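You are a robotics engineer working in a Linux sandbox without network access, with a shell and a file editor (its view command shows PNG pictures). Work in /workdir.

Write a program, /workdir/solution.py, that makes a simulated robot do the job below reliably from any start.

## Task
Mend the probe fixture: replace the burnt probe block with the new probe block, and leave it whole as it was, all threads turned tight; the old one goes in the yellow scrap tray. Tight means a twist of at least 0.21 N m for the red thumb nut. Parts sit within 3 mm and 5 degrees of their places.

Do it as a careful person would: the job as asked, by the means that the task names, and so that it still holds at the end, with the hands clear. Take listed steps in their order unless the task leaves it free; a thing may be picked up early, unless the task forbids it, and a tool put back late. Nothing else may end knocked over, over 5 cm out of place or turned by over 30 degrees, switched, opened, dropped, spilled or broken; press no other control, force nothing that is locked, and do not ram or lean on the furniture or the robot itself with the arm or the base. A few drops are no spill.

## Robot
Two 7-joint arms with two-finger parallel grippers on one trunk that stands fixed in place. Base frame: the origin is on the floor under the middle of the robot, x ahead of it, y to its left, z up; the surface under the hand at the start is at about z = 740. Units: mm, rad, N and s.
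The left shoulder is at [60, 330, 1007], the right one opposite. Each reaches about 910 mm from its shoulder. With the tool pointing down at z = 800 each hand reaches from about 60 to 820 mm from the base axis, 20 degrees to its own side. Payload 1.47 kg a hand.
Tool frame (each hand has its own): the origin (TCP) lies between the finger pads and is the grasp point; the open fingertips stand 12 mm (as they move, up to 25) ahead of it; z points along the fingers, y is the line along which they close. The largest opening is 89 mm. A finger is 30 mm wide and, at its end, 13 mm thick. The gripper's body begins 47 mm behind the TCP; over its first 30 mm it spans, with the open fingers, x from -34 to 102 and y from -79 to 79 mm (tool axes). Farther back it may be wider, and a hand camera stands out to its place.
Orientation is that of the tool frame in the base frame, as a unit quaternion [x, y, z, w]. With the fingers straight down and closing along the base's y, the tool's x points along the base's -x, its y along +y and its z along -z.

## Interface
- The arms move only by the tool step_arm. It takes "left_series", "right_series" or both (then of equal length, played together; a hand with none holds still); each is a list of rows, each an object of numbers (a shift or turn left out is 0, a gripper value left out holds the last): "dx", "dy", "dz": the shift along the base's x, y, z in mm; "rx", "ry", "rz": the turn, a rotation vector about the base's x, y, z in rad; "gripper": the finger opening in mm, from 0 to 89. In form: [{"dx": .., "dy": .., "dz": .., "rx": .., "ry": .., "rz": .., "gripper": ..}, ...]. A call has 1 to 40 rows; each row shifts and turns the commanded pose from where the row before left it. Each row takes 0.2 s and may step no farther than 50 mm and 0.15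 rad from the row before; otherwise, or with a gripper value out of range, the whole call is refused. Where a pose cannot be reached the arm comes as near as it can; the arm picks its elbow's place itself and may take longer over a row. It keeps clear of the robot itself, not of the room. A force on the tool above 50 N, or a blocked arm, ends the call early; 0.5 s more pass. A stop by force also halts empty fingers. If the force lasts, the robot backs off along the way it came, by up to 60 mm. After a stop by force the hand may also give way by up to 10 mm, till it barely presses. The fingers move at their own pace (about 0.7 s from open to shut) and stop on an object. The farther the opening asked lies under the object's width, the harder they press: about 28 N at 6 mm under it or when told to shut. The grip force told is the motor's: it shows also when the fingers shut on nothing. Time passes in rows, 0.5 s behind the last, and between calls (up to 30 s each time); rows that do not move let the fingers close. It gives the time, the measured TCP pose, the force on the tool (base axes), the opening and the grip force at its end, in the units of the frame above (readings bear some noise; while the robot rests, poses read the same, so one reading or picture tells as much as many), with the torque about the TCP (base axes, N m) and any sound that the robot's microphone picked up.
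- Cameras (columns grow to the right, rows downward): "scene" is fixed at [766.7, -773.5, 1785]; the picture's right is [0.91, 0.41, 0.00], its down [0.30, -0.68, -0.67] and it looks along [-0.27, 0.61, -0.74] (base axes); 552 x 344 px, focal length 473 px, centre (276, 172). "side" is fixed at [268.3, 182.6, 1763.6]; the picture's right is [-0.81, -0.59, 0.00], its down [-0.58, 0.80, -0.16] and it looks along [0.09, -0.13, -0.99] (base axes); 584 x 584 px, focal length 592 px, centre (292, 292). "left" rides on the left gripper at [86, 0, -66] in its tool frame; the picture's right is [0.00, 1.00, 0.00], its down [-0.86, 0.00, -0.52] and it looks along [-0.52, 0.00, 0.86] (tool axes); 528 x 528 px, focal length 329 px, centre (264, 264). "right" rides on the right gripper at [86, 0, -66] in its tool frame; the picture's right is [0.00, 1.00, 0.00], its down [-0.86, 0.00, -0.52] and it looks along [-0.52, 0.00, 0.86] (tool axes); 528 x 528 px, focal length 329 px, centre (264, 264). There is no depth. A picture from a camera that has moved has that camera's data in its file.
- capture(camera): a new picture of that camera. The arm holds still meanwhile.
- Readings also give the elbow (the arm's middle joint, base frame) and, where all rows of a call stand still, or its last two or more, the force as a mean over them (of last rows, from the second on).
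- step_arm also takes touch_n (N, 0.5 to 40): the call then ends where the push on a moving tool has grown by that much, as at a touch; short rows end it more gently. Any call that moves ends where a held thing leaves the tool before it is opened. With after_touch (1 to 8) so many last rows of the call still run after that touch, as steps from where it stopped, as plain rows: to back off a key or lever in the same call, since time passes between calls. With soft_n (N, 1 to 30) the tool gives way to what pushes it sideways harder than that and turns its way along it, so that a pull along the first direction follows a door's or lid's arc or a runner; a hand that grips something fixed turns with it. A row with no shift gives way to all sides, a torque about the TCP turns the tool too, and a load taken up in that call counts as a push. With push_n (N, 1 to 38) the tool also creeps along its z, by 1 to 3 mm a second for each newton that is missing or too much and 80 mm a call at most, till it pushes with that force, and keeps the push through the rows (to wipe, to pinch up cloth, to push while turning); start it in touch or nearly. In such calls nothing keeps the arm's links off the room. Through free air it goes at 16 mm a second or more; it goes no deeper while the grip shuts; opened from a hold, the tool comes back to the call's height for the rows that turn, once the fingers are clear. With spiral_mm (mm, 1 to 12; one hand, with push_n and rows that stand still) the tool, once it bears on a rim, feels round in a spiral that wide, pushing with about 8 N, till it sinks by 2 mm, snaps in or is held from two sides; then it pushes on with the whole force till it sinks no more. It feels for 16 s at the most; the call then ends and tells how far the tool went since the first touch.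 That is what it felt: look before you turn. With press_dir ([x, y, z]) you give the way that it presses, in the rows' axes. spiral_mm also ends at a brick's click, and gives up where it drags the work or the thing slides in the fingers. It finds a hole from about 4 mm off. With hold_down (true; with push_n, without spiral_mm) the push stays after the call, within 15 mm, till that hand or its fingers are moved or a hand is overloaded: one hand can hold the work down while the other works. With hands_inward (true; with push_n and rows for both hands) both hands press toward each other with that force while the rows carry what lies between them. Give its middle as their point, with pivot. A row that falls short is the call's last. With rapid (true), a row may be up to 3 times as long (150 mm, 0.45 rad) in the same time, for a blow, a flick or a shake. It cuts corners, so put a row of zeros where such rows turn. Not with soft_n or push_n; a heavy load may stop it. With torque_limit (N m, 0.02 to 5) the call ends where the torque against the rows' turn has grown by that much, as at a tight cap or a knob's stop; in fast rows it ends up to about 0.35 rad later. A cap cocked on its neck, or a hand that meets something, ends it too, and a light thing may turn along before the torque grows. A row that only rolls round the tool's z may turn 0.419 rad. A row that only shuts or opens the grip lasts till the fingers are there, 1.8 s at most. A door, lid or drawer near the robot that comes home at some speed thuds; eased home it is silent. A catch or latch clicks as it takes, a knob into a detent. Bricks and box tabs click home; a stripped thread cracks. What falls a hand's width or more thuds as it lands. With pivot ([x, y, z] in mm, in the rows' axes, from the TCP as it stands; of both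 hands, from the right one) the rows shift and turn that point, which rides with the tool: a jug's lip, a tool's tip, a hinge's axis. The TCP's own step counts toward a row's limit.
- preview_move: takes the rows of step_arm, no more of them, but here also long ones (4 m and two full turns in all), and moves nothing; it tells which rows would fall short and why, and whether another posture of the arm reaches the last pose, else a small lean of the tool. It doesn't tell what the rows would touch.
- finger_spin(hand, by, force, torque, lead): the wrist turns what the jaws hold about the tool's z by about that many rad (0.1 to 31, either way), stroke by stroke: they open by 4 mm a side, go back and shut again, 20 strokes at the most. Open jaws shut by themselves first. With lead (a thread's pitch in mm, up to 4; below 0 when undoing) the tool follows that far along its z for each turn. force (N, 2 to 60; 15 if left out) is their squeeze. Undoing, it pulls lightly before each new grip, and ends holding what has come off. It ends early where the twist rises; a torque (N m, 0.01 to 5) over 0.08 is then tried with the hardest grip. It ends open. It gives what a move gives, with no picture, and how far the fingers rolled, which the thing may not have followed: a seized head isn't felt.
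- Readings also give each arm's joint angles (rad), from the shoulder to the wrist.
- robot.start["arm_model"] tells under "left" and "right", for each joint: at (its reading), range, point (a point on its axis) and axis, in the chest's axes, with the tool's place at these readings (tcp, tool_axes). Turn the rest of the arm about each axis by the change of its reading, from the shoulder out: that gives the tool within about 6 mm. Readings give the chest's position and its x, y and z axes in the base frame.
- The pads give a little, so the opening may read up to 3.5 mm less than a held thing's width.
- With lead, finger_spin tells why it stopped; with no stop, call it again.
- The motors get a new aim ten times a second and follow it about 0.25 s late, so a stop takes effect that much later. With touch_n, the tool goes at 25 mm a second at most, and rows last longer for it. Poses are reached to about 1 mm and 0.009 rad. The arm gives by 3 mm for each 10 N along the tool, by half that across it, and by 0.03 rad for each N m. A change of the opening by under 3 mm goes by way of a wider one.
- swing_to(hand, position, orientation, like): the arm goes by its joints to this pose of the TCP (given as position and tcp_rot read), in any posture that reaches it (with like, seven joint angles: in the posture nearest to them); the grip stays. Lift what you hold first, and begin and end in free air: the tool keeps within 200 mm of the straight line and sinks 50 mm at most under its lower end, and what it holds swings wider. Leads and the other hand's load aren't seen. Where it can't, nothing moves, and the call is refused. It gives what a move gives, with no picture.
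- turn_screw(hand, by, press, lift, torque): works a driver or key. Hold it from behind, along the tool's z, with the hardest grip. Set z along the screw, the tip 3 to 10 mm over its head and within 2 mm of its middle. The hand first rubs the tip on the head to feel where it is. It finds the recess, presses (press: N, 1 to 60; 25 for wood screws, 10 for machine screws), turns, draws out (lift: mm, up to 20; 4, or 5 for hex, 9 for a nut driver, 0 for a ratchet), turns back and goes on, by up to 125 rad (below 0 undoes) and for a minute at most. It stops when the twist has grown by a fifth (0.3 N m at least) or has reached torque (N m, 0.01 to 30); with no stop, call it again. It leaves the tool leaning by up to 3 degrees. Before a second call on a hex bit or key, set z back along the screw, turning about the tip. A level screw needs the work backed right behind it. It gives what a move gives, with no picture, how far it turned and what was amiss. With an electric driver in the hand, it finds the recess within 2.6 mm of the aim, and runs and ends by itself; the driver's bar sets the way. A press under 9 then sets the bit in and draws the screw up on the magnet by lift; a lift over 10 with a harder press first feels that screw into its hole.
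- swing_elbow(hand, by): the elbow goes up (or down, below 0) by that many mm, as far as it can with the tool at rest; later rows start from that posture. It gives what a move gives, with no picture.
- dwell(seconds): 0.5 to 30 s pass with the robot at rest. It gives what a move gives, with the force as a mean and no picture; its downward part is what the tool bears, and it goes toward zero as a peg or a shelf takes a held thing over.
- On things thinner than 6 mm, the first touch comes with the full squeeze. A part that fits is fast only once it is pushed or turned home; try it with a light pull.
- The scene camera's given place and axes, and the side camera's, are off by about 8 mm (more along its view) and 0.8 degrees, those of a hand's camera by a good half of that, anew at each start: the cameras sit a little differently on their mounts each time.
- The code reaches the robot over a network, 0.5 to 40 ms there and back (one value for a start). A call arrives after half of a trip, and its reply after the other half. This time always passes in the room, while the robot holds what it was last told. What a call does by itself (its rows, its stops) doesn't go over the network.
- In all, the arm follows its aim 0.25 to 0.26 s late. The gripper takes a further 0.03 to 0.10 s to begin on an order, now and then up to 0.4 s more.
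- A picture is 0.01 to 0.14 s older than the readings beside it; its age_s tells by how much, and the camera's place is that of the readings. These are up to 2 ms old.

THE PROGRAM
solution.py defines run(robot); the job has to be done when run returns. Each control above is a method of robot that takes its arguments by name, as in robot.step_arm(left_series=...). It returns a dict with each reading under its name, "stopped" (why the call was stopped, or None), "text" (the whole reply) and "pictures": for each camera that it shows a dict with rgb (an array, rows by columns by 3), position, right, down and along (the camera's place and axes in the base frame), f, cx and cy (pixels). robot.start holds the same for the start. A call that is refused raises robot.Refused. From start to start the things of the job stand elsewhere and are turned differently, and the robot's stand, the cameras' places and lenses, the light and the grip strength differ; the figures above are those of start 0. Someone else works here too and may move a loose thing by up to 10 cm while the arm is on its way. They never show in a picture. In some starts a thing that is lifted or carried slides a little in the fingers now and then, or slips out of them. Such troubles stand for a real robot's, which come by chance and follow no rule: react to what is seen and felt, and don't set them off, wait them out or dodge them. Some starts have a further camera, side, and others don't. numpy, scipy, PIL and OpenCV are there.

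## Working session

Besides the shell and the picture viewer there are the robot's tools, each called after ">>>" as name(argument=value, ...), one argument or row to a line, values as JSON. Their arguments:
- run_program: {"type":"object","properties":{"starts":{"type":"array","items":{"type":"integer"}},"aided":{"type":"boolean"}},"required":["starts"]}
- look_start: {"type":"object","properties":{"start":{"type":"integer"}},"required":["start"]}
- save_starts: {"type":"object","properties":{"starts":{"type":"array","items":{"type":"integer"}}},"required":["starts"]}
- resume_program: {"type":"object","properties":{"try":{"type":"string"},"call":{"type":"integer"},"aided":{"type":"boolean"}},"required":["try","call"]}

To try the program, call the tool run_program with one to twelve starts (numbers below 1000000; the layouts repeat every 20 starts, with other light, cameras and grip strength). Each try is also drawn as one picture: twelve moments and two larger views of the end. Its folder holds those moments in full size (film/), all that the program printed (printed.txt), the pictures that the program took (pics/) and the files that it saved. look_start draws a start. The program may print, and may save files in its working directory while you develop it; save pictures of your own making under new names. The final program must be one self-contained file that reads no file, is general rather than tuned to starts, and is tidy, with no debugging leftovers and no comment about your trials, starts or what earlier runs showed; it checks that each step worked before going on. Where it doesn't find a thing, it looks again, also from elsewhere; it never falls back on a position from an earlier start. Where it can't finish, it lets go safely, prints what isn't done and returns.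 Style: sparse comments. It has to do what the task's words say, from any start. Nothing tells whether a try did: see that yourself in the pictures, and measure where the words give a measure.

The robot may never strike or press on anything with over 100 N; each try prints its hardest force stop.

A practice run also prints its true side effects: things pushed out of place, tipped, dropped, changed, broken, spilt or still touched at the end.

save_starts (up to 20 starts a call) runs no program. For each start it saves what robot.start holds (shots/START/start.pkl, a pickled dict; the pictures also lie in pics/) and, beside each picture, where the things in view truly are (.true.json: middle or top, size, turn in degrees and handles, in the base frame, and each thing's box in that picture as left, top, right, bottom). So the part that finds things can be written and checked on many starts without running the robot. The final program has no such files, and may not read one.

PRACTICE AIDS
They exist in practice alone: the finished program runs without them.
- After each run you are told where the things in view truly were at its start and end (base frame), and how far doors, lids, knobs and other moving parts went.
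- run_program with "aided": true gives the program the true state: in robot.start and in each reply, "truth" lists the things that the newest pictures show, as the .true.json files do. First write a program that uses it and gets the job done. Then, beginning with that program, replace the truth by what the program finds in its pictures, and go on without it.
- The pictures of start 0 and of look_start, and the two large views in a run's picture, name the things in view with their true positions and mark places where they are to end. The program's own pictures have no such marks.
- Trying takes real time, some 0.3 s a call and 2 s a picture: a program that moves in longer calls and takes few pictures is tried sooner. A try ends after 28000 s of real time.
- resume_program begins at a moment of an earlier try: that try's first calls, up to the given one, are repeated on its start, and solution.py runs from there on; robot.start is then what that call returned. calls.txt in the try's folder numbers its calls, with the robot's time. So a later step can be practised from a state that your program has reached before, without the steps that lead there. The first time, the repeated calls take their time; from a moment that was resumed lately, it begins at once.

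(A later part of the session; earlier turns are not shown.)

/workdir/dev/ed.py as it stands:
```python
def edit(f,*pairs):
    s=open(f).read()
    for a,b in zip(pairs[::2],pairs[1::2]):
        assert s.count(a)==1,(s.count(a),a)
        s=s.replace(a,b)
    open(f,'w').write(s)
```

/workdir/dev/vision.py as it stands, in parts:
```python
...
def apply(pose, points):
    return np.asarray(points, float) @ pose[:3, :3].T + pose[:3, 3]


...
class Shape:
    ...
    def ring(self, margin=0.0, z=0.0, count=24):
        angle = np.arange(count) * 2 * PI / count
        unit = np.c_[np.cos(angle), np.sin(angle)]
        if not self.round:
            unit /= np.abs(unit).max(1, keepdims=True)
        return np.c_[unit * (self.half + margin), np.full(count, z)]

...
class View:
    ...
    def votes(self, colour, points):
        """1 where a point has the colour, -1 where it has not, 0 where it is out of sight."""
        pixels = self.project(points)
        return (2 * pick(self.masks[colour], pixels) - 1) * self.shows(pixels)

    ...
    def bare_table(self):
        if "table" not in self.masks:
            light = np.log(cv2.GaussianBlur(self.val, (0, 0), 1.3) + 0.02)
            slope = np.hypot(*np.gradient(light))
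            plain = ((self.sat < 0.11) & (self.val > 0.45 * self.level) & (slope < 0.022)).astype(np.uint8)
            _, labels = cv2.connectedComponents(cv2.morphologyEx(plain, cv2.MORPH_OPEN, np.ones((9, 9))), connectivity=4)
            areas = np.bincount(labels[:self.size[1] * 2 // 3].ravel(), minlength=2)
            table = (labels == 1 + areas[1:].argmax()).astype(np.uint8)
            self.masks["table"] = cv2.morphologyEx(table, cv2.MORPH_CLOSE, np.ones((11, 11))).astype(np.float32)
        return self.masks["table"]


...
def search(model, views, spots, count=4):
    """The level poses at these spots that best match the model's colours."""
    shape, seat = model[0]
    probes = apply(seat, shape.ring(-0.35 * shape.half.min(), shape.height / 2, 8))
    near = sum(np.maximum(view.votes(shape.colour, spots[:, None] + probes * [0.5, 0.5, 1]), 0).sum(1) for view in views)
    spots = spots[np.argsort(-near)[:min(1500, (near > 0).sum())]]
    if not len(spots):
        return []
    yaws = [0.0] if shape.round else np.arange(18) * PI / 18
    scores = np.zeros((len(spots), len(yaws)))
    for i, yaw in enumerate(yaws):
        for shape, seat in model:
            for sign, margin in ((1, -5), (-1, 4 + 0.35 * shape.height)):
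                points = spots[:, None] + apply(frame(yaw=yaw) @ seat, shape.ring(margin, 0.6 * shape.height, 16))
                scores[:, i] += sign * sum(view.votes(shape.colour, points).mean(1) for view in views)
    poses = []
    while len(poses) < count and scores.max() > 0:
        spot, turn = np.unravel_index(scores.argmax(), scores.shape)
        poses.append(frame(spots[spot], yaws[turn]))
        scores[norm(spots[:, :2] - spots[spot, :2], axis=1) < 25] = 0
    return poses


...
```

```bash
cd /workdir && cat dev/task.py
```

```text
# Moving

class Trouble(Exception):
    """A step did not work."""


class Arm:
    def __init__(self, robot, name, readings):
        self.robot, self.name, self.readings = robot, name, readings
        self.side = 1 if name == "right" else -1
        self.shoulder = np.add(robot.start["arm_model"][name]["point"][0], readings["chest position"])[:2]
        self.camera = Camera(robot.start["pictures"][name])
        self.first_view = View(robot.start["pictures"][name], self.camera)
        self.load = None
        self.sync()

    def read(self, what):
        return self.readings[f"{self.name}_{what}"]

    def call(self, control, **arguments):
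        reply = getattr(self.robot, control)(**arguments)
        self.readings.update(reply)
        return reply

    def look(self):
        self.call("dwell", seconds=0.5)
        return View(self.call("capture", camera=self.name)["pictures"][self.name], self.camera)

    @property
    def pose(self):
        pose = frame(self.read("position"))
        pose[:3, :3] = Rotation.from_quat(self.read("tcp_rot")).as_matrix() @ FLIP
        return pose

    def yaw_for(self, position, wrist):
        x, y = np.array(position[:2]) - self.shoulder
        return np.arctan2(y, x) - self.side * (wrist + PI)

    def wrist_for(self, pose):
        position, yaw, _ = split(pose)
        return wrap(self.side * (self.yaw_for(position, 0) - yaw))

    def upright(self, position, wrist):
        return frame(position, self.yaw_for(position, wrist))

    def unwound(self, pose, wrist=0.0):
        """Position, lean and the yaw that keeps the wrist within half a turn of this angle."""
        position, _, lean = split(pose)
        return np.r_[position, self.yaw_for(position, wrist + wrap(self.wrist_for(pose) - wrist)), lean]

    @staticmethod
    def wound(state):
        return frame(state[:3], state[3], state[4:])

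    @property
    def aim(self):
        return self.wound(self.state)

    def sync(self):
        self.state = self.unwound(self.pose, self.read("joint angles")[6])

    def move(self, *targets, step=40.0, rest=0, **options):
        """Go through poses and finger openings. True if a touch or torque limit ended it."""
        rows, state = [], self.state
        for target in targets:
            if np.isscalar(target):
                rows.append({"gripper": float(target)})
                continue
            change = self.unwound(target) - state
            rolls = norm(change[:3]) + 1000 * (norm(change[4:]) + norm(state[4:])) < 1e-3
            turns = (abs(change[3]) + norm(change[4:])) / (0.4 if rolls else 0.14)
            count = int(np.ceil(max(norm(change[:3]) / step, turns) - 1e-6))
            for _ in range(count):
                before, state = self.wound(state), state + change / count
                after = self.wound(state)
                turn = Rotation.from_matrix(after[:3, :3] @ before[:3, :3].T).as_rotvec()
                values = np.round(np.r_[change[:3] / count, turn], 6).tolist()
                rows.append(dict(zip(("dx", "dy", "dz", "rx", "ry", "rz"), values)))
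        rows += [{"dx": 0.0}] * rest
        for first in range(0, len(rows), 40):
            stopped = self.call("step_arm", **{self.name + "_series": rows[first:first + 40]}, **options)["stopped"]
            if stopped:
                self.sync()
                if "asked" in stopped or "spiral_mm" in options:
                    return True
                raise Trouble(stopped)
        self.state = state
        if "push_n" in options:
            self.sync()
        elif norm(self.pose[:3, 3] - state[:3]) > 10:
            self.sync()
            raise Trouble(f"the {self.name} hand fell short of its place")
        return False

    def settle(self, pose, **options):
        self.move(pose, **options)
        for _ in range(3):
            error = inv(pose) @ self.pose
            if np.abs(error[:3, 3]).max() < 0.4 and abs(error[1, 0]) < 0.005 and tilt(error) < 0.008:
                break
            self.state += 0.7 * (self.unwound(self.pose) - self.state)
            self.move(pose)

    def swing(self, pose):
        """Go through free air, ending with the elbow over the line from shoulder to hand, where it needs least room."""
        position, orientation = pose[:3, 3], Rotation.from_matrix(pose[:3, :3] @ FLIP).as_quat()
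        posture = np.array([self.side * self.yaw_for(position, -PI), 0, 0, 2, 0, 1.3, self.wrist_for(pose)])
        try:
            stopped = self.call("swing_to", hand=self.name, position=position.tolist(),
                                orientation=orientation.tolist(), like=posture.tolist())["stopped"]
        except self.robot.Refused:
            print("swing refused")  # DBG
            return self.move(pose)
        self.sync()
        if stopped:
            raise Trouble(stopped)


# The job

class Part:
    def __init__(self, name, shape, grasp_height=0.0, pose=None):
        self.name, self.shape, self.grasp_height, self.pose = name, shape, grasp_height, pose
        self.model = [(shape, frame())]
        self.solid = PINNED_BLOCK if shape is BLOCK else shape
        self.width = 2 * shape.half[1]
        self.open, self.shut = self.width + (11 if shape.round else 16), self.width - 8
        self.held = None

    def off(self, goal):
        """Distance and angle from a pose; the turn of a round part does not count."""
        error = inv(goal) @ self.pose
        return norm(error[:3, 3]), max(tilt(error), 0 if self.shape.round else abs(split(error)[1]))


LEVEL = [6, 6, 0.4, 0.004, 0.004, 0.15]
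ANYHOW = [8, 8, 8, 0.3, 0.3, 0.3]
UNMOVED = [0.3, 0.3, 0.3, 0.004, 0.004, 0.004]
SLID = [4, 0.3, 3, 0.004, 0.15, 0.004]
MOUNT = [4, 4, 6, 0.012, 0.012, 0.012]
TRIES = 8
REACH = 690
STROKE = 2.2
PITCH = 1.0
RISE = PITCH * STROKE / PI
THREAD = 6.4
TIGHT = (0.38, 0.33, 0.3, 0.28, 0.27, 0.26, 0.25, 0.25, 0.24, 0.24)


def fingertips(opening):
    return np.interp(opening, (0, 20, 44, 56, 70, 89), (24.4, 25.2, 23.8, 22.0, 18.6, 12.2))


def hand_points(opening):
    tip, side = -fingertips(opening), opening / 2
    finger = [(x, side + y, tip + z) for x in (-15, -7, 0, 7, 15) for y, z in ((1, 0), (7, 0), (13, 0), (22, 25))]
    body = [(x, y, 47) for x, y in ((34, 0), (34, 45), (20, 79), (-20, 79), (-34, 45), (-70, 20), (-104, 20))]
    return np.vstack([np.array(finger + body), np.array(finger + body) * [1, -1, 1]])


class Job:
    def __init__(self, robot):
        readings = dict(robot.start)
        self.left, self.right = Arm(robot, "left", readings), Arm(robot, "right", readings)
        self.table, self.fixture = 740.0, None
        self.nuts = [Part("thumb nut", NUT, 30.0) for _ in NUT_SEATS]
        self.plate = Part("guard plate", PLATE, 24.0)
        self.old, self.new = Part("burnt block", BLOCK, 35.5), Part("new block", BLOCK, 35.5)
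        self.tray = Part("scrap tray", TRAY)
        self.parts = self.nuts + [self.plate, self.old, self.new]
        self.obstacles = []
        self.overviews = [self.left.first_view]

    def log(self, *words):  # DBG
        show = lambda w: ("[%.1f %.1f %.1f y%.1f t%.1f]" % (*w[:3, 3], np.degrees(split(w)[1]), np.degrees(tilt(w))) if np.shape(w) == (4, 4) else "%.2f" % w if isinstance(w, float) else w)  # DBG
        print("%.0f" % self.left.readings["time_s"], *map(show, words), file=open("log.txt", "a"))  # DBG
        if words[0] == "TROUBLE": print("%.0f" % self.left.readings["time_s"], str(words[1])[:70])  # DBG

    def steps(self):
        left, persist = self.left, self.persist
        return [("find the fixture", self.find_fixture),
                ("find the new block", lambda: self.find(left, self.new, apply(self.fixture, (190, -30, 0)))),
                ("take off the first nut", lambda: persist(left, self.nuts[0], self.take_nut_off)),
                ("take off the second nut", lambda: persist(left, self.nuts[1], self.take_nut_off)),
                ("take off the guard plate", lambda: persist(left, self.plate, self.lay_aside)),
                ("put the burnt block in the scrap tray", self.scrap_old_block),
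                ("fit the new block", lambda: persist(left, self.new, self.bring, self.fixture, 8)),
                ("refit the guard plate", lambda: persist(left, self.plate, self.bring, self.fixture @ PLATE_SEAT, 22)),
                ("screw the first nut tight", lambda: persist(left, self.nuts[0], self.put_nut_on)),
                ("screw the second nut tight", lambda: persist(left, self.nuts[1], self.put_nut_on))]

    def persist(self, arm, part, action, *arguments):
        """Do something with a part, and look for the part anew whenever it gets away."""
        for attempt in range(TRIES):
            try:
                if attempt:
                    self.recover(arm, part)
                return action(arm, part, *arguments)
            except Trouble:
                self.log("TROUBLE", __import__("sys").exc_info()[1])  # DBG
                if attempt == TRIES - 1:
                    raise

    def recover(self, arm, part):
        if self.still_holds(arm):
            arm.move(raised(arm.aim, 4), step=2)
        else:
            arm.move(max(part.open, arm.read("opening")))
            arm.move(raised(arm.aim, 30), step=10)
            self.find(arm, part)

    # What is known of the bench

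    def ground(self, points, skip=None, margin=0.0):
        """The height of the highest known thing under each point."""
        solids = [(shape, self.fixture @ seat) for shape, seat in FIXED] + self.obstacles
        solids += [(part.solid, part.pose) for part in self.parts if part is not skip and part.pose is not None]
        if self.tray.pose is not None:
            solids += [(shape, self.tray.pose @ seat) for shape, seat in TRAY_WALLS]
        height = np.full(points.shape[:-1], self.table)
        for shape, pose in solids:
            top = apply(pose, shape.vertices)[:, 2].max()
            height = np.where(shape.covers(pose, points, margin), np.maximum(height, top), height)
        return height

    def seen_free(self, points):
        """Points in front of bare table in one of the overviews."""
        free = np.zeros(points.shape[:-1], bool)
        for view in self.overviews:
            pixels = view.project(points)
            free |= view.shows(pixels) & (pick(view.bare_table(), pixels) > 0)
        return free

    def hand_cost(self, arm, hand, part):
        points = apply(hand, hand_points(part.open))
        clash, near = (max(0.0, (self.ground(points, part, margin) + 1 - points[:, 2]).max()) for margin in (1.5, 6))
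        high = (points[:, 2] > hand[2, 3] + 30) & (self.ground(points, part) == self.table)
        unknown = (high & ~self.seen_free(points)).sum() if arm is self.left else 0
        wrist, far = abs(arm.wrist_for(hand)), max(0.0, norm(hand[:2, 3] - arm.shoulder) - REACH)
        return (5 * clash + min(near, 4) + 0.15 * unknown + far
                + 0.2 * wrist + 3 * max(0.0, wrist - 2.2) + 100 * max(0.0, wrist - 2.65))

    # Finding things

    def travel(self, arm, pose, opening=None):
        """Move the hand over everything on the bench."""
        up, over = (raised(end, max(0.0, self.table + 145 - end[2, 3])) for end in (arm.aim, pose))
        arm.move(up, *([] if opening is None else [opening]))
        arm.swing(over)
        if over[2, 3] > pose[2, 3]:
            arm.move(pose)

    def park(self, arm):
        middle = -100 if self.fixture is None else self.fixture[1, 3]
        place = (330, min(middle - 400, -460)) if arm is self.right else (490, middle + 350)
        self.travel(arm, arm.upright((*place, self.table + 300), -1.8))

    def look_around(self, arm, place):
        other = (self.left if arm is self.right else self.right).pose[1, 3]
        y = min(place[1], other - 310) if arm is self.right else np.clip(place[1], other + 310, other + 780)
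        offset = np.array([place[0], y]) - arm.shoulder
        position = np.r_[arm.shoulder + offset * np.clip(norm(offset), 420, 590) / norm(offset), self.table + 305]
        wrists = np.array([-2.1, 0.0, 2.1]) * (1 if arm.wrist_for(arm.aim) < 0 else -1)
        views = []
        for wrist in wrists:
            self.travel(arm, arm.upright(position, wrist), None if arm.load or views else 89)
            views.append(arm.look())
            if arm.load:
                views[-1].hide(arm.load.solid, arm.pose @ arm.load.held)
        if arm is self.left and not arm.load:
            self.overviews = self.overviews[:4] + views
        return views

    def find_fixture(self):
        arm = self.left
        self.park(self.right)
        views = [arm.first_view, self.right.first_view]
        for place in ((450, 0), (520, 200), (420, -150), None):
            guesses = search(ASSEMBLY, views, grid((500, 0, self.table + FIXTURE_HEIGHT), 400, 8), 2)
            fits = [fit(ASSEMBLY, guess, views, [10, 10, 15, 0.001, 0.001, 0.1], 15) for guess in guesses]
            pose, support = max(fits, key=lambda result: result[1], default=(None, 0))
            self.log("coarse", pose, support)  # DBG
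            if support > 0.33 and self.calibrate(pose):
                return
            if place:
                views = self.look_around(arm, place)
        raise Trouble("the fixture was not seen")

    def survey(self, arm, pose):
        views = []
        for wrist, (x, y) in ((-2.2, (0, 55)), (-0.9, (-40, -50)), (0.6, (10, -55)), (2.1, (-40, 50))):
            self.travel(arm, arm.upright(pose[:3, 3] + [0, 0, 150], wrist) @ frame((x, -arm.side * y, 0)))
            views.append(arm.look())
        return views

    def calibrate(self, pose):
        """Measure the fixture and the left camera's mount together, from all sides and by a touch."""
        arm = self.left
        self.table = pose[2, 3] - FIXTURE_HEIGHT
        views = self.survey(arm, pose)
        arm.camera.mount = np.zeros(6)
        for reach in (15, 6):
            pose, support = fit(ASSEMBLY, pose, views, [10, 10, 10, 1e-4, 1e-4, 0.1], reach, MOUNT)
        pose = toward_red(pose, RED_MARK, views)
        self.log("calibrated", pose, support, np.round(arm.camera.mount * [1, 1, 1, 100, 100, 100], 1))  # DBG
        if pose is None or support < 0.6:
            return False
        head = apply(pose @ NUT_SEATS[0], (0, 0, NUT.height + fingertips(0)))
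        above = arm.upright(head + [0, 0, 22], STROKE)
        self.travel(arm, above, 0)
        if not arm.move(raised(above, -44), step=2, touch_n=3):
            return False
        shift = arm.pose[2, 3] - head[2]
        arm.move(raised(arm.aim, 15), 89)
        pose = raised(pose, shift)
        self.table = pose[2, 3] - FIXTURE_HEIGHT
        for turn in (PI, 0):
            arm.move(pose @ frame((0, 0, 90), turn))
            views.append(arm.look())
        for reach in (8, 3):
            pose, support = fit(ASSEMBLY, pose, [*views, arm.first_view], [5, 5, 0.01, 1e-4, 1e-4, 0.05], reach, MOUNT)
        self.log("touched", shift, pose, support, np.round(arm.camera.mount * [1, 1, 1, 100, 100, 100], 1))  # DBG
< truncated lines 325-421 >
...> REACH:
            self.draw_near(arm, part)
            raise Trouble(f"the {part.name} was out of reach")
        grasp = self.best_grasp(arm, part, goal)
        hand = part.pose @ grasp
        self.travel(arm, hand @ frame((0, 0, 55)), part.open)
        if not self.track(part, arm.look()) or norm((part.pose @ grasp - hand)[:3, 3]) > 15:
            raise Trouble(f"the {part.name} was not where it had been")
        hand = part.pose @ grasp
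        arm.settle(hand @ frame((0, 0, part.solid.height + 30 - part.grasp_height)))
        blocked = arm.move(hand, step=4, touch_n=6)
        if blocked or not self.track(part, arm.look()) or norm((part.pose @ grasp - hand)[:3, 3]) > 3:
            arm.move(arm.aim @ frame((0, 0, 40)), step=15)
            raise Trouble(f"the fingers did not get round the {part.name}")
        arm.move(part.shut, rest=1)
        self.note_hold(arm, part)

    def note_hold(self, arm, part):
        if abs(arm.read("opening") - part.width + 1) > 3.5:
            raise Trouble(f"the fingers did not close on the {part.name}")
        (x, _, z), yaw, lean = split(inv(arm.pose) @ part.pose)
        yaw = 0 if part.shape.round else PI * np.round(yaw / PI)
        part.held, arm.load = frame((x, 0, z), yaw, lean * [0, 1, 0]), part
        part.pose = arm.pose @ part.held
        self.log("  holds", part.name, part.held, arm.read("opening"), arm.read("gripper_force"))  # DBG

    def still_holds(self, arm):
        """Keep the load's pose up to date; a load that is gone is dropped from the books."""
        part = arm.load
        if part:
            part.pose = arm.pose @ part.held
            if arm.read("opening") < part.width - 5.5:
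                arm.load = None
        return arm.load is not None

    def check_hold(self, arm, part):
        if not self.still_holds(arm):
            raise Trouble(f"the {part.name} slipped")

    def measure_hold(self, arm, part):
        view = arm.look()
        pose, support = fit(part.model, arm.pose @ part.held, [view], UNMOVED, 1.5)
        self.log("  in hand", inv(arm.pose) @ pose, support, arm.read("opening"), arm.read("gripper_force"))  # DBG
        for change in ([0, 0, 0, 0, 0, 0], [0, 0, -4, 0, 0.2, 0], [0, 0, -4, 0, -0.2, 0]):
            if support < 0.75:
                slid, better = fit(part.model, nudged(arm.pose @ part.held, change), [view], SLID, 8)
                self.log("  slid?", inv(arm.pose) @ slid, better)  # DBG
                if better > support + 0.1:
                    pose, support = slid, better
        if support > 0.4:
            part.held = inv(arm.pose) @ pose
        view.hide(part.solid, arm.pose @ part.held)
        return view

    def route(self, part, goal):
        """Poses that lead a block on or off the fixture lengthwise and beside the studs, where it can stay low."""
        leaves, arrives = (SLAB.covers(self.fixture, pose[:3, 3]) for pose in (part.pose, goal))
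        if part.shape is not BLOCK or leaves == arrives:
            return []
        inner, outer = (inv(self.fixture) @ pose for pose in ((part.pose, goal) if leaves else (goal, part.pose)))
        gate = np.copysign(175, outer[0, 3])
        points = [(inner[0, 3], 52), (gate, 52)] + [(gate, outer[1, 3])] * int(abs(outer[0, 3]) < 175)
        poses = [self.fixture @ frame((x, y, 0), PI * np.round(split(inner)[1] / PI)) for x, y in points]
        return poses if leaves else poses[::-1]

    def carry(self, arm, part, goal, height):
        """Lift the load and take it to this height over its goal, just clear of what lies between."""
        path = [arm.state]
        for pose in self.route(part, goal) + [goal]:
            start, end = path[-1], arm.unwound(raised(self.hand_for(arm, part, pose), height))
            way = end - start
            count = int(max(norm(way[:2]) / 11, abs(way[3]) / 0.12, norm(way[4:]) / 0.1)) + 1
            path += [start + way * i / count for i in range(1, count + 1)]
        path, index = np.array(path), np.arange(len(path))
        for state in path:
            points = apply(arm.wound(state), np.vstack([apply(part.held, part.shape.base), hand_points(part.width)]))
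            state[2] += (np.maximum(self.ground(points, part, 8), self.table + 30) + 9 - points[:, 2]).max()
        path[[0, -1], 2] = np.maximum(path[[0, -1], 2], (arm.state[2], end[2]))
        path[:, 2] = (path[:, 2] - 10 * np.abs(index - index[:, None])).max(1)
        if arm.move(arm.wound(path[0]), step=5, touch_n=15):
            raise Trouble(f"the {part.name} is stuck")
        for first in range(1, len(path), 12):
            self.check_hold(arm, part)
            arm.move(*map(arm.wound, path[first:first + 12]), step=15.5)
            if abs(arm.read("joint angles")[2]) > 0.35:
                arm.swing(arm.aim)
        self.check_hold(arm, part)

    def hand_for(self, arm, part, goal):
        if not part.shape.round:
            return goal @ inv(part.held)
        hands = [goal @ frame(yaw=turn) @ inv(part.held) for turn in np.arange(12) * PI / 6]
        return min(hands, key=lambda hand: self.hand_cost(arm, hand, part)
                   + 0.5 * abs(arm.wrist_for(hand) - arm.wrist_for(arm.aim)))

    def put(self, arm, part, goal, entry):
        """Lower the load to its goal and let go. entry: how far it must slide into or onto something."""
        self.carry(arm, part, goal, entry + 9)
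        view = self.measure_hold(arm, part)
        if part is self.old:
            self.check_tray(arm, view)
        hand = self.hand_for(arm, part, goal)
        if arm.aim[2, 3] > hand[2, 3] + entry + 20:
            if arm.move(raised(hand, entry + 8), step=4, touch_n=6):
                if goal[2, 3] < self.table + 2:
                    self.obstacles.append((PINNED_BLOCK, goal))
                raise Trouble(f"something is in the way of the {part.name}")
        if entry:
            arm.settle(raised(hand, entry + 4), step=8)
        else:
            arm.move(raised(hand, 4), step=8)
        arm.move(raised(arm.aim, -entry - 9), step=1.5, touch_n=4)

        def gap():
            self.check_hold(arm, part)
            self.log("  gap", float(part.pose[2, 3] - goal[2, 3]), np.round(arm.pose[:2, 3] - hand[:2, 3], 1), arm.read("ft_force"))  # DBG
            return part.pose[2, 3] - goal[2, 3]

        if entry and gap() > 3:
            arm.move(rest=7, push_n=7, soft_n=1.5)
        if entry and gap() > 3:
            arm.move(rest=2, push_n=8, spiral_mm=3.5)
            self.log("  spiral", self.left.readings["text"].split("\n")[-1:])  # DBG
        if gap() > (3 if entry else 9):
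            raise Trouble(f"the {part.name} did not go down into its place")
        self.let_go(arm, part.open)
        part.pose = goal

    def let_go(self, arm, opening):
        arm.load = None
        arm.move(opening)
        arm.move(raised(arm.aim, 22), step=8)
        arm.move(raised(arm.aim, 30))

    def bring(self, arm, part, goal, entry=0):
        if not arm.load:
            self.take(arm, part, goal)
        self.put(arm, part, goal, entry)
        seen = self.track(part, arm.look(), [3, 3, 1.5, 0.02, 0.02, 0.05])
        distance, angle = part.off(goal)
        if not seen or distance > (3 if entry else 8) or angle > (0.07 if entry else 0.2):
            raise Trouble(f"the {part.name} is not in its place")
        part.pose = frame((*part.pose[:2, 3], goal[2, 3]), split(part.pose)[1])

    def lay_aside(self, arm, part):
        """Bring the part to bare table near the fixture, well away from the edge and from other things."""
        spots = grid(apply(self.fixture, (280, 0, -FIXTURE_HEIGHT)), 140, 20)
        reach = norm(spots[:, :2] - arm.shoulder, axis=1)
        spots = spots[(reach > 360) & (reach < 620)]
        options = []
        for turn in (0, PI / 2, -PI / 2):
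            pose = frame(yaw=split(self.fixture)[1] + turn)
            cost = norm(spots - self.fixture[:3, 3], axis=1) + 30 * abs(turn)
            for margin, weight in ((-10, 5000), (25, 5000), (45, 2000), (70, 500), (100, 250)):
                points = spots[:, None] + apply(pose, part.shape.ring(margin, 0, 48))
                cost += weight * (~self.seen_free(points) | (self.ground(points, part, 5) > self.table)).mean(1)
            options.append((cost.min(), frame(spots[cost.argmin()]) @ pose))
        _, pose = min(options, key=lambda option: option[0])
        self.log("spot", pose, float(_))  # DBG
        self.bring(arm, part, pose)

    # The nuts

    def seat_of(self, nut):
        return self.fixture @ NUT_SEATS[self.nuts.index(nut)]

    def on_stud(self, arm, nut):
        return not arm.load and nut.off(self.seat_of(nut))[0] < THREAD + 3

    def nut_hand(self, arm, nut, height, wrist):
        return arm.upright(apply(self.seat_of(nut), (0, 0, nut.grasp_height + height)), wrist)

    def reach_round(self, arm, nut, wrist):
        """Lower the open fingers round a nut on its stud; gives its height over the plate."""
        height = np.clip(nut.pose[2, 3] - self.seat_of(nut)[2, 3], 0, THREAD)
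        self.travel(arm, self.nut_hand(arm, nut, height + 22, wrist), nut.open)
        arm.settle(self.nut_hand(arm, nut, height + 19, wrist))
        if arm.move(self.nut_hand(arm, nut, height, wrist), step=4, touch_n=6):
            raise Trouble("the fingers did not get round a nut")
        return height

    def regrip(self, arm, nut, height, wrist):
        arm.move(nut.open, *(self.nut_hand(arm, nut, height, turn) for turn in (arm.wrist_for(arm.aim), wrist)))

    def pulls_free(self, arm):
        height = arm.pose[2, 3]
        arm.move(raised(arm.aim, 3.5), rest=2)
        self.log("  pull", arm.read("ft_force")[2], arm.pose[2, 3] - height, arm.read("opening"))  # DBG
        return arm.read("ft_force")[2] > -3 and arm.pose[2, 3] > height + 1.5

    def hold_nut(self, arm, nut):
        nut.pose = raised(arm.pose, -nut.grasp_height)
        self.note_hold(arm, nut)
        self.measure_hold(arm, nut)

    def take_nut_off(self, arm, nut):
        if self.on_stud(arm, nut):
            self.unscrew(arm, nut)
        self.bring(arm, nut, self.seat_of(nut) @ frame((0, -52, -32)))

    def unscrew(self, arm, nut):
        height = self.reach_round(arm, nut, -STROKE)
        for _ in range(20):
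            arm.move(nut.shut, self.nut_hand(arm, nut, height, STROKE))
            if self.pulls_free(arm):
                return self.hold_nut(arm, nut)
            height = min(height + RISE, THREAD)
            self.regrip(arm, nut, height, -STROKE)
        raise Trouble("a nut would not come off")

    def put_nut_on(self, arm, nut):
        seat = self.seat_of(nut)
        if not self.on_stud(arm, nut):
            self.bring(arm, nut, raised(seat, THREAD), 6)
        self.screw_down(arm, nut)
        self.tighten(arm, nut)
        arm.move(raised(arm.aim, 25), step=8)
        self.travel(arm, self.nut_hand(arm, nut, 40, -0.8), 60)
        nut.pose = seat
        if not self.track(nut, arm.look(), [0.3, 0.3, 4, 0.004, 0.004, 0.01]) or nut.off(seat)[0] > 1.6:
            raise Trouble("a nut is not down on the plate")

    def screw_down(self, arm, nut):
        height = self.reach_round(arm, nut, STROKE)
        for _ in range(4):
            arm.move(nut.shut)
            arm.move(self.nut_hand(arm, nut, height, -STROKE), push_n=5)
            if not self.pulls_free(arm):
                break
            arm.move(raised(arm.aim, -3.5))
            self.regrip(arm, nut, height, STROKE)
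        else:
            arm.move(nut.shut)
            self.hold_nut(arm, nut)
            raise Trouble("a nut would not take the thread")
        arm.move(raised(arm.aim, -3.5))
        for _ in range(14):
            height = max(height - RISE, 0.0)
            self.regrip(arm, nut, height, STROKE)
            arm.move(nut.shut)
            if arm.move(self.nut_hand(arm, nut, height, -STROKE), torque_limit=0.12):
                self.log("  torque stop at stroke", _ + 1, height)  # DBG
                return

    def tighten(self, arm, nut):
        """Turn until the twist has twice reached what was asked, asking less where the fingers slip."""
        reached = 0
        for torque in TIGHT:
            self.regrip(arm, nut, 0.8, 1.0)
            reply = arm.call("finger_spin", hand=arm.name, by=2.0, force=25, lead=PITCH, torque=torque)
            arm.sync()
            reached += "rose to the torque" in reply["text"]
            self.log("  spin", torque, reached, arm.read("opening"), reply["text"].split("1.0]]")[-1].replace("\n", "|")[:200])  # DBG
            if reached == 2:
                return arm.move(nut.open)
        raise Trouble("a nut would not turn tight")

    # The burnt block

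    def scrap_old_block(self):
        arm = self.right
        self.park(self.left)
        views = self.survey(arm, self.fixture) + [arm.first_view]
        for reach in (15, 5):
            _, support = fit(ASSEMBLY[:1], self.fixture, views, [1, 1, 0.3, 1e-4, 1e-4, 0.002], reach, MOUNT)
        self.log("right camera", _, support, np.round(arm.camera.mount * [1, 1, 1, 100, 100, 100], 1))  # DBG
        beside = apply(self.fixture, (-260, 0, 0))
        if not self.recognise(self.tray, views, beside, 200):
            self.find(arm, self.tray, beside)
        self.persist(arm, self.old, self.put_in_tray)
        self.park(arm)

    def check_tray(self, arm, view):
        known = self.tray.pose
        if not self.track(self.tray, view):
            self.find(arm, self.tray)
        if self.tray.off(known)[0] > 10:
            raise Trouble("the tray has moved")

    def put_in_tray(self, arm, part):
        pose = frame((*self.tray.pose[:2, 3], self.table + 4), split(self.tray.pose)[1])
        self.bring(arm, part, pose if pose[:2, 0] @ part.pose[:2, 0] > 0 else pose @ frame(yaw=PI))

    def withdraw(self, arm):
        """Set down whatever the fingers still hold and take the hand out of the way."""
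        if arm.read("gripper_force") > 5 and arm.read("opening") > 10:
            arm.move(raised(arm.aim, self.table + 20 - arm.aim[2, 3]), step=2, touch_n=4)
            self.let_go(arm, min(arm.read("opening") + 14, 89))
        self.park(arm)


def run(robot):
    job = Job(robot)
    steps = job.steps()
    for done, (name, step) in enumerate(steps):
        try:
            job.log("==", name, "elbows", job.left.read("elbow")[2], job.right.read("elbow")[2])  # DBG
            step()
        except (Trouble, robot.Refused) as trouble:
            print(f"Could not {name}: {trouble}.")
            print("Not done: " + "; ".join(name for name, _ in steps[done:]) + ".")
            break
    else:
        print("The new block is fitted, both nuts are tight and the burnt block is in the scrap tray.")
    for arm in (job.right, job.left):
        try:
            job.withdraw(arm)
        except (Trouble, robot.Refused) as trouble:
            print(f"The {arm.name} hand could not withdraw: {trouble}.")
```

```bash
cd /workdir && cat dev/build.py dev/tail.py dev/ed.py my/stats.py my/elb2.py
```

```text
import sys,re
s=open('/workdir/dev/vision.py').read()+open('/workdir/dev/task.py').read()
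if 'final' in sys.argv:
    s=''.join(l for l in s.splitlines(True) if not l.rstrip().endswith('# DBG'))
    s=re.sub(r'\n\n\n(    (def|#|@))',r'\n\n\1',s)
elif len(sys.argv)>1: s+='\n\n'+open(sys.argv[1]).read()
open('/workdir/solution.py','w').write(s); compile(s,'solution.py','exec'); print(len(s.splitlines()),'lines')
import pickle as _pk
_rec, _n = [], {}
_vi, _fit, _run = View.__init__, fit, run
def _view_init(self, picture, camera):
    _vi(self, picture, camera)
    self.key = np.array(picture["position"])
View.__init__ = _view_init
def fit(model, pose, views, spread, reach=10.0, mount_spread=None):
    import sys
    mount = views[0].camera.mount.copy()
    out = _fit(model, pose, views, spread, reach, mount_spread)
    names = {id(v): k for k, v in globals().items() if isinstance(v, Shape)}
    _rec.append(dict(by=sys._getframe(1).f_code.co_name, model=[(names.get(id(s), 'POCKET'), t) for s, t in model], pose=pose, views=[v.key for v in views], spread=spread, reach=reach, ms=mount_spread, mount=mount, balance=views[0].camera.balance, out=out))
    return out
def run(robot):
    try: _run(robot)
    finally: _pk.dump(_rec, open('fits.pkl', 'wb'))
_calls = []
_call = Arm.call
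def _rec_call(self, control, **a):
    reply = _call(self, control, **a)
    _calls.append((self.name, control, {k: (len(v) if k.endswith('series') else v) for k, v in a.items()}, {k: v for k, v in reply.items() if k not in ('pictures', 'text')}, reply['text'][-150:]))
    return reply
Arm.call = _rec_call
_run2 = run
def run(robot):
    try: _run2(robot)
    finally: _pk.dump(_calls, open('calls.pkl', 'wb'))
def edit(f,*pairs):
    s=open(f).read()
    for a,b in zip(pairs[::2],pairs[1::2]):
        assert s.count(a)==1,(s.count(a),a)
        s=s.replace(a,b)
    open(f,'w').write(s)
import glob,re,sys,os,numpy as np
for pat in sys.argv[1:]:
  for d in sorted(glob.glob('/workdir/runs/%s_*'%pat)):
    f=d+'/log.txt' if os.path.exists(d+'/log.txt') else d+'/printed.txt'
    t=open(f).read()
    secs=re.split(r'\d+ == ',t)
    pulls=[s.count('pull') for s in secs if 'nut' in s.split('\n')[0]]
    grip=re.findall(r'holds (\w+ \w+) .*\] \S+ (\S+)',t)
    spins=[re.findall(r'spin (\S+) (\d)',s) for s in secs if s.startswith('screw')]
    tr=[float(x) for x in re.findall(r'track .*\] (\S+)',t)]
    m=re.search(r'coarse .*\] (\S+)',t); c=re.search(r'touched (\S+) .*?\] (\S+)',t); rc=re.search(r'right camera .*?\] (\S+)',t)
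    print(d[-11:].lstrip('_/'),pulls,'grip',[g for _,g in grip[:3]],'spins',[(len(s),s[-1][0]) if s else None for s in spins],'stop',re.findall(r'stroke (\d+)',t),'coarse',m and m.group(1),'cal',c and c.groups(),rc and rc.group(1),'mintrack',sorted(tr)[:2],'spiral',t.count('spiral'))
import pickle,sys,glob,numpy as np,re,collections
np.set_printoptions(precision=2,suppress=True,linewidth=200)
for d in sorted(glob.glob('/workdir/runs/%s_*'%sys.argv[1])):
    try: c=pickle.load(open(d+'/calls.pkl','rb'))
    except: continue
    t=open(d+'/log.txt').read()
    m=re.search(r'touched \S+ \[(\S+) (\S+)',t)
    fx,fy=map(float,m.groups()) if m else (0,0)
    c2=[x for x in c if x[0]=='left' and x[1]!='capture']
    E=np.array([r['left_elbow'] for a,ctl,args,r,t in c2]);P=np.array([r['left_position'] for a,ctl,args,r,t in c2]);Q=np.array([r['left_joint angles'] for a,ctl,args,r,t in c2])
    i=E[:,1].argmax()
    print(d[-11:],fx,fy,'max elbow y-fy %.0f'%(E[i,1]-fy),'call',i,c2[i][1],E[i].round(),P[i].round(),'q3',Q[:,2].min(),Q[:,2].max(),'q7',Q[:,6].min(),Q[:,6].max(),'tucks',sum(x[1]=='swing_elbow' for x in c),'hand y-fy %.0f'%(P[:,1].max()-fy))
```

```bash
cd /workdir && sed -n 320,425p dev/task.py
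```

```text
            arm.move(pose @ frame((0, 0, 90), turn))
            views.append(arm.look())
        for reach in (8, 3):
            pose, support = fit(ASSEMBLY, pose, [*views, arm.first_view], [5, 5, 0.01, 1e-4, 1e-4, 0.05], reach, MOUNT)
        self.log("touched", shift, pose, support, np.round(arm.camera.mount * [1, 1, 1, 100, 100, 100], 1))  # DBG
        self.fixture = self.old.pose = pose
        self.plate.pose = pose @ PLATE_SEAT
        for nut, seat in zip(self.nuts, NUT_SEATS):
            nut.pose = pose @ seat
        return support > 0.6

    def oriented(self, part, pose, views):
        """Of the two poses with the same outline, the one that agrees with the red end or the last known turn."""
        if part.shape is BLOCK:
            red = toward_red(pose, RED_STRIPE, views)
            return pose if red is None and part is self.old else red
        if part.pose is not None and pose[:2, 0] @ part.pose[:2, 0] < 0:
            return pose @ frame(yaw=PI)
        return pose

    def find(self, arm, part, place=None):
        place = part.pose[:3, 3] if place is None else place
        for shift in ((0, 0), (-90, 110), (90, 110), (-90, -110), (90, -110), (0, 260)):
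            centre = np.r_[place[:2] + shift, 0]
            if self.recognise(part, self.look_around(arm, centre), centre, 300):
                return
        raise Trouble(f"the {part.name} was not found")

    def recognise(self, part, views, centre, radius):
        spots = grid(centre, radius, 5 if part.shape.round else 7)
        spots[:, 2] = self.table if part is self.tray else self.ground(spots, part)
        others = [other.pose[:3, 3] for other in self.parts
                  if other is not part and other.shape is part.shape and other.pose is not None]
        results = []
        for guess in search(part.model, views, spots, 5) + [self.fixture] * (part.shape is BLOCK):
            if guess is self.fixture:
                pose, support = fit(BLOCK_IN_POCKET, guess, views, UNMOVED, 1.5)
            else:
                pose, support = fit(part.model, guess, views, np.add(LEVEL, [4, 4, 2, 0, 0, 0.1]), 12)
            if support < 0.8 and part is not self.tray:
                pose, support = max((pose, support), fit(part.model, guess, views, ANYHOW, 14), key=lambda r: r[1])
            lowest = apply(pose, part.shape.vertices)[:, 2].min()
            stands = self.table - 6 < lowest < self.ground(apply(pose, part.shape.base), part, 5).max() + 6
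            top = apply(pose, part.shape.ring(-4, part.shape.height))
            coloured = sum(view.votes(part.shape.colour, top).sum() for view in views) > 0
            apart = all(norm(pose[:3, 3] - other) > 20 for other in others)
            self.log("  candidate", part.name, guess, pose, support, stands, [int(view.votes(part.shape.colour, top).sum()) for view in views])  # DBG
            if support > 0.62 and stands and coloured and apart:
                results.append((support, self.oriented(part, pose, views)))
        results = [(support, pose) for support, pose in results if pose is not None]
        if results:
            part.pose = max(results, key=lambda result: result[0])[1]
            self.log("found", part.name, part.pose)  # DBG
        return bool(results)

    def track(self, part, view, spread=LEVEL):
        """Update the pose of a part that lies near where it is thought to be."""
        model = BLOCK_IN_POCKET if part.shape is BLOCK and part.off(self.fixture)[0] < 4 else part.model
        pose, support = fit(model, part.pose, [view], UNMOVED, 1.5)
        if support < 0.75:
            pose, support = max((pose, support), fit(model, part.pose, [view], spread, 8), key=lambda r: r[1])
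        pose, support = fit(model, pose, [view], spread, 1.5)
        self.log("  track", part.name, pose, support)  # DBG
        if support > 0.45:
            part.pose = pose
        return support > 0.45

    # Handling things

    def best_grasp(self, arm, part, goal):
        """The hand's pose in the part's frame that leaves most room here and at the goal."""
        turns = np.arange(12) * PI / 6 + split(inv(part.pose) @ self.fixture)[1] if part.shape.round else (0, PI)
        shifts = (0,) if part.shape.round else (0, 12, -12, 24, -24)
        options = []
        for turn in turns:
            for shift in shifts:
                for lift in (0, 3):
                    grasp = frame((shift, 0, part.grasp_height + lift), turn)
                    cost = self.hand_cost(arm, part.pose @ grasp, part) + abs(shift) / 6 + lift
                    if not part.shape.round:
                        cost += self.hand_cost(arm, goal @ grasp, part)
                    options.append((cost, grasp))
        cost, grasp = min(options, key=lambda option: option[0])
        self.log("  grasp", part.name, grasp, float(cost), float(arm.wrist_for(part.pose @ grasp)))  # DBG
        if cost > 40 or tilt(part.pose) > 0.7:
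            raise Trouble(f"the {part.name} lies where it cannot be gripped")
        return grasp

    def draw_near(self, arm, part):
        """With the hand leaning out, hook a part that lies too far off and slide it closer."""
        offset = part.pose[:2, 3] - arm.shoulder
        out = offset / norm(offset)
        beyond = ((apply(part.pose, part.shape.vertices)[:, :2] - arm.shoulder) @ out).max() + 22
        position = np.r_[arm.shoulder + beyond * out, part.pose[2, 3] + 33]
        hook = frame(position, arm.yaw_for(position, 0), (0.6 * out[1], -0.6 * out[0], 0))
        self.travel(arm, raised(hook, 50), 10)
        if not arm.move(hook, step=4, touch_n=5):
            arm.move(frame((*out * (REACH - 50 - norm(offset)), 0)) @ hook, step=4, touch_n=8)
        arm.move(frame((*out * 6, 10)) @ arm.aim, step=4)

    def take(self, arm, part, goal):
        if norm(part.pose[:2, 3] - arm.shoulder) > REACH:
            self.draw_near(arm, part)
            raise Trouble(f"the {part.name} was out of reach")
        grasp = self.best_grasp(arm, part, goal)
        hand = part.pose @ grasp
```

```bash
cd /workdir && python3 - <<'E'
import sys; sys.path.insert(0,'dev')
from ed import edit
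edit('dev/vision.py',
'''            _, labels = cv2.connectedComponents(cv2.morphologyEx(plain, cv2.MORPH_OPEN, np.ones((9, 9))), connectivity=4)
''','''            plain = cv2.morphologyEx(plain, cv2.MORPH_OPEN, np.ones((9, 9)))
            _, labels = cv2.connectedComponents(plain, connectivity=4)
''',
'''    probes = apply(seat, shape.ring(-0.35 * shape.half.min(), shape.height / 2, 8))
    near = sum(np.maximum(view.votes(shape.colour, spots[:, None] + probes * [0.5, 0.5, 1]), 0).sum(1) for view in views)
''','''    probes = apply(seat, shape.ring(-0.35 * shape.half.min(), shape.height / 2, 8)) * [0.5, 0.5, 1]
    near = sum(np.maximum(view.votes(shape.colour, spots[:, None] + probes), 0).sum(1) for view in views)
''')
E
python3 dev/build.py dev/tail.py; awk 'length>120 && !/# DBG$/ {print FILENAME": "FNR": "length}' dev/vision.py dev/task.py
```

```text
1055 lines
```

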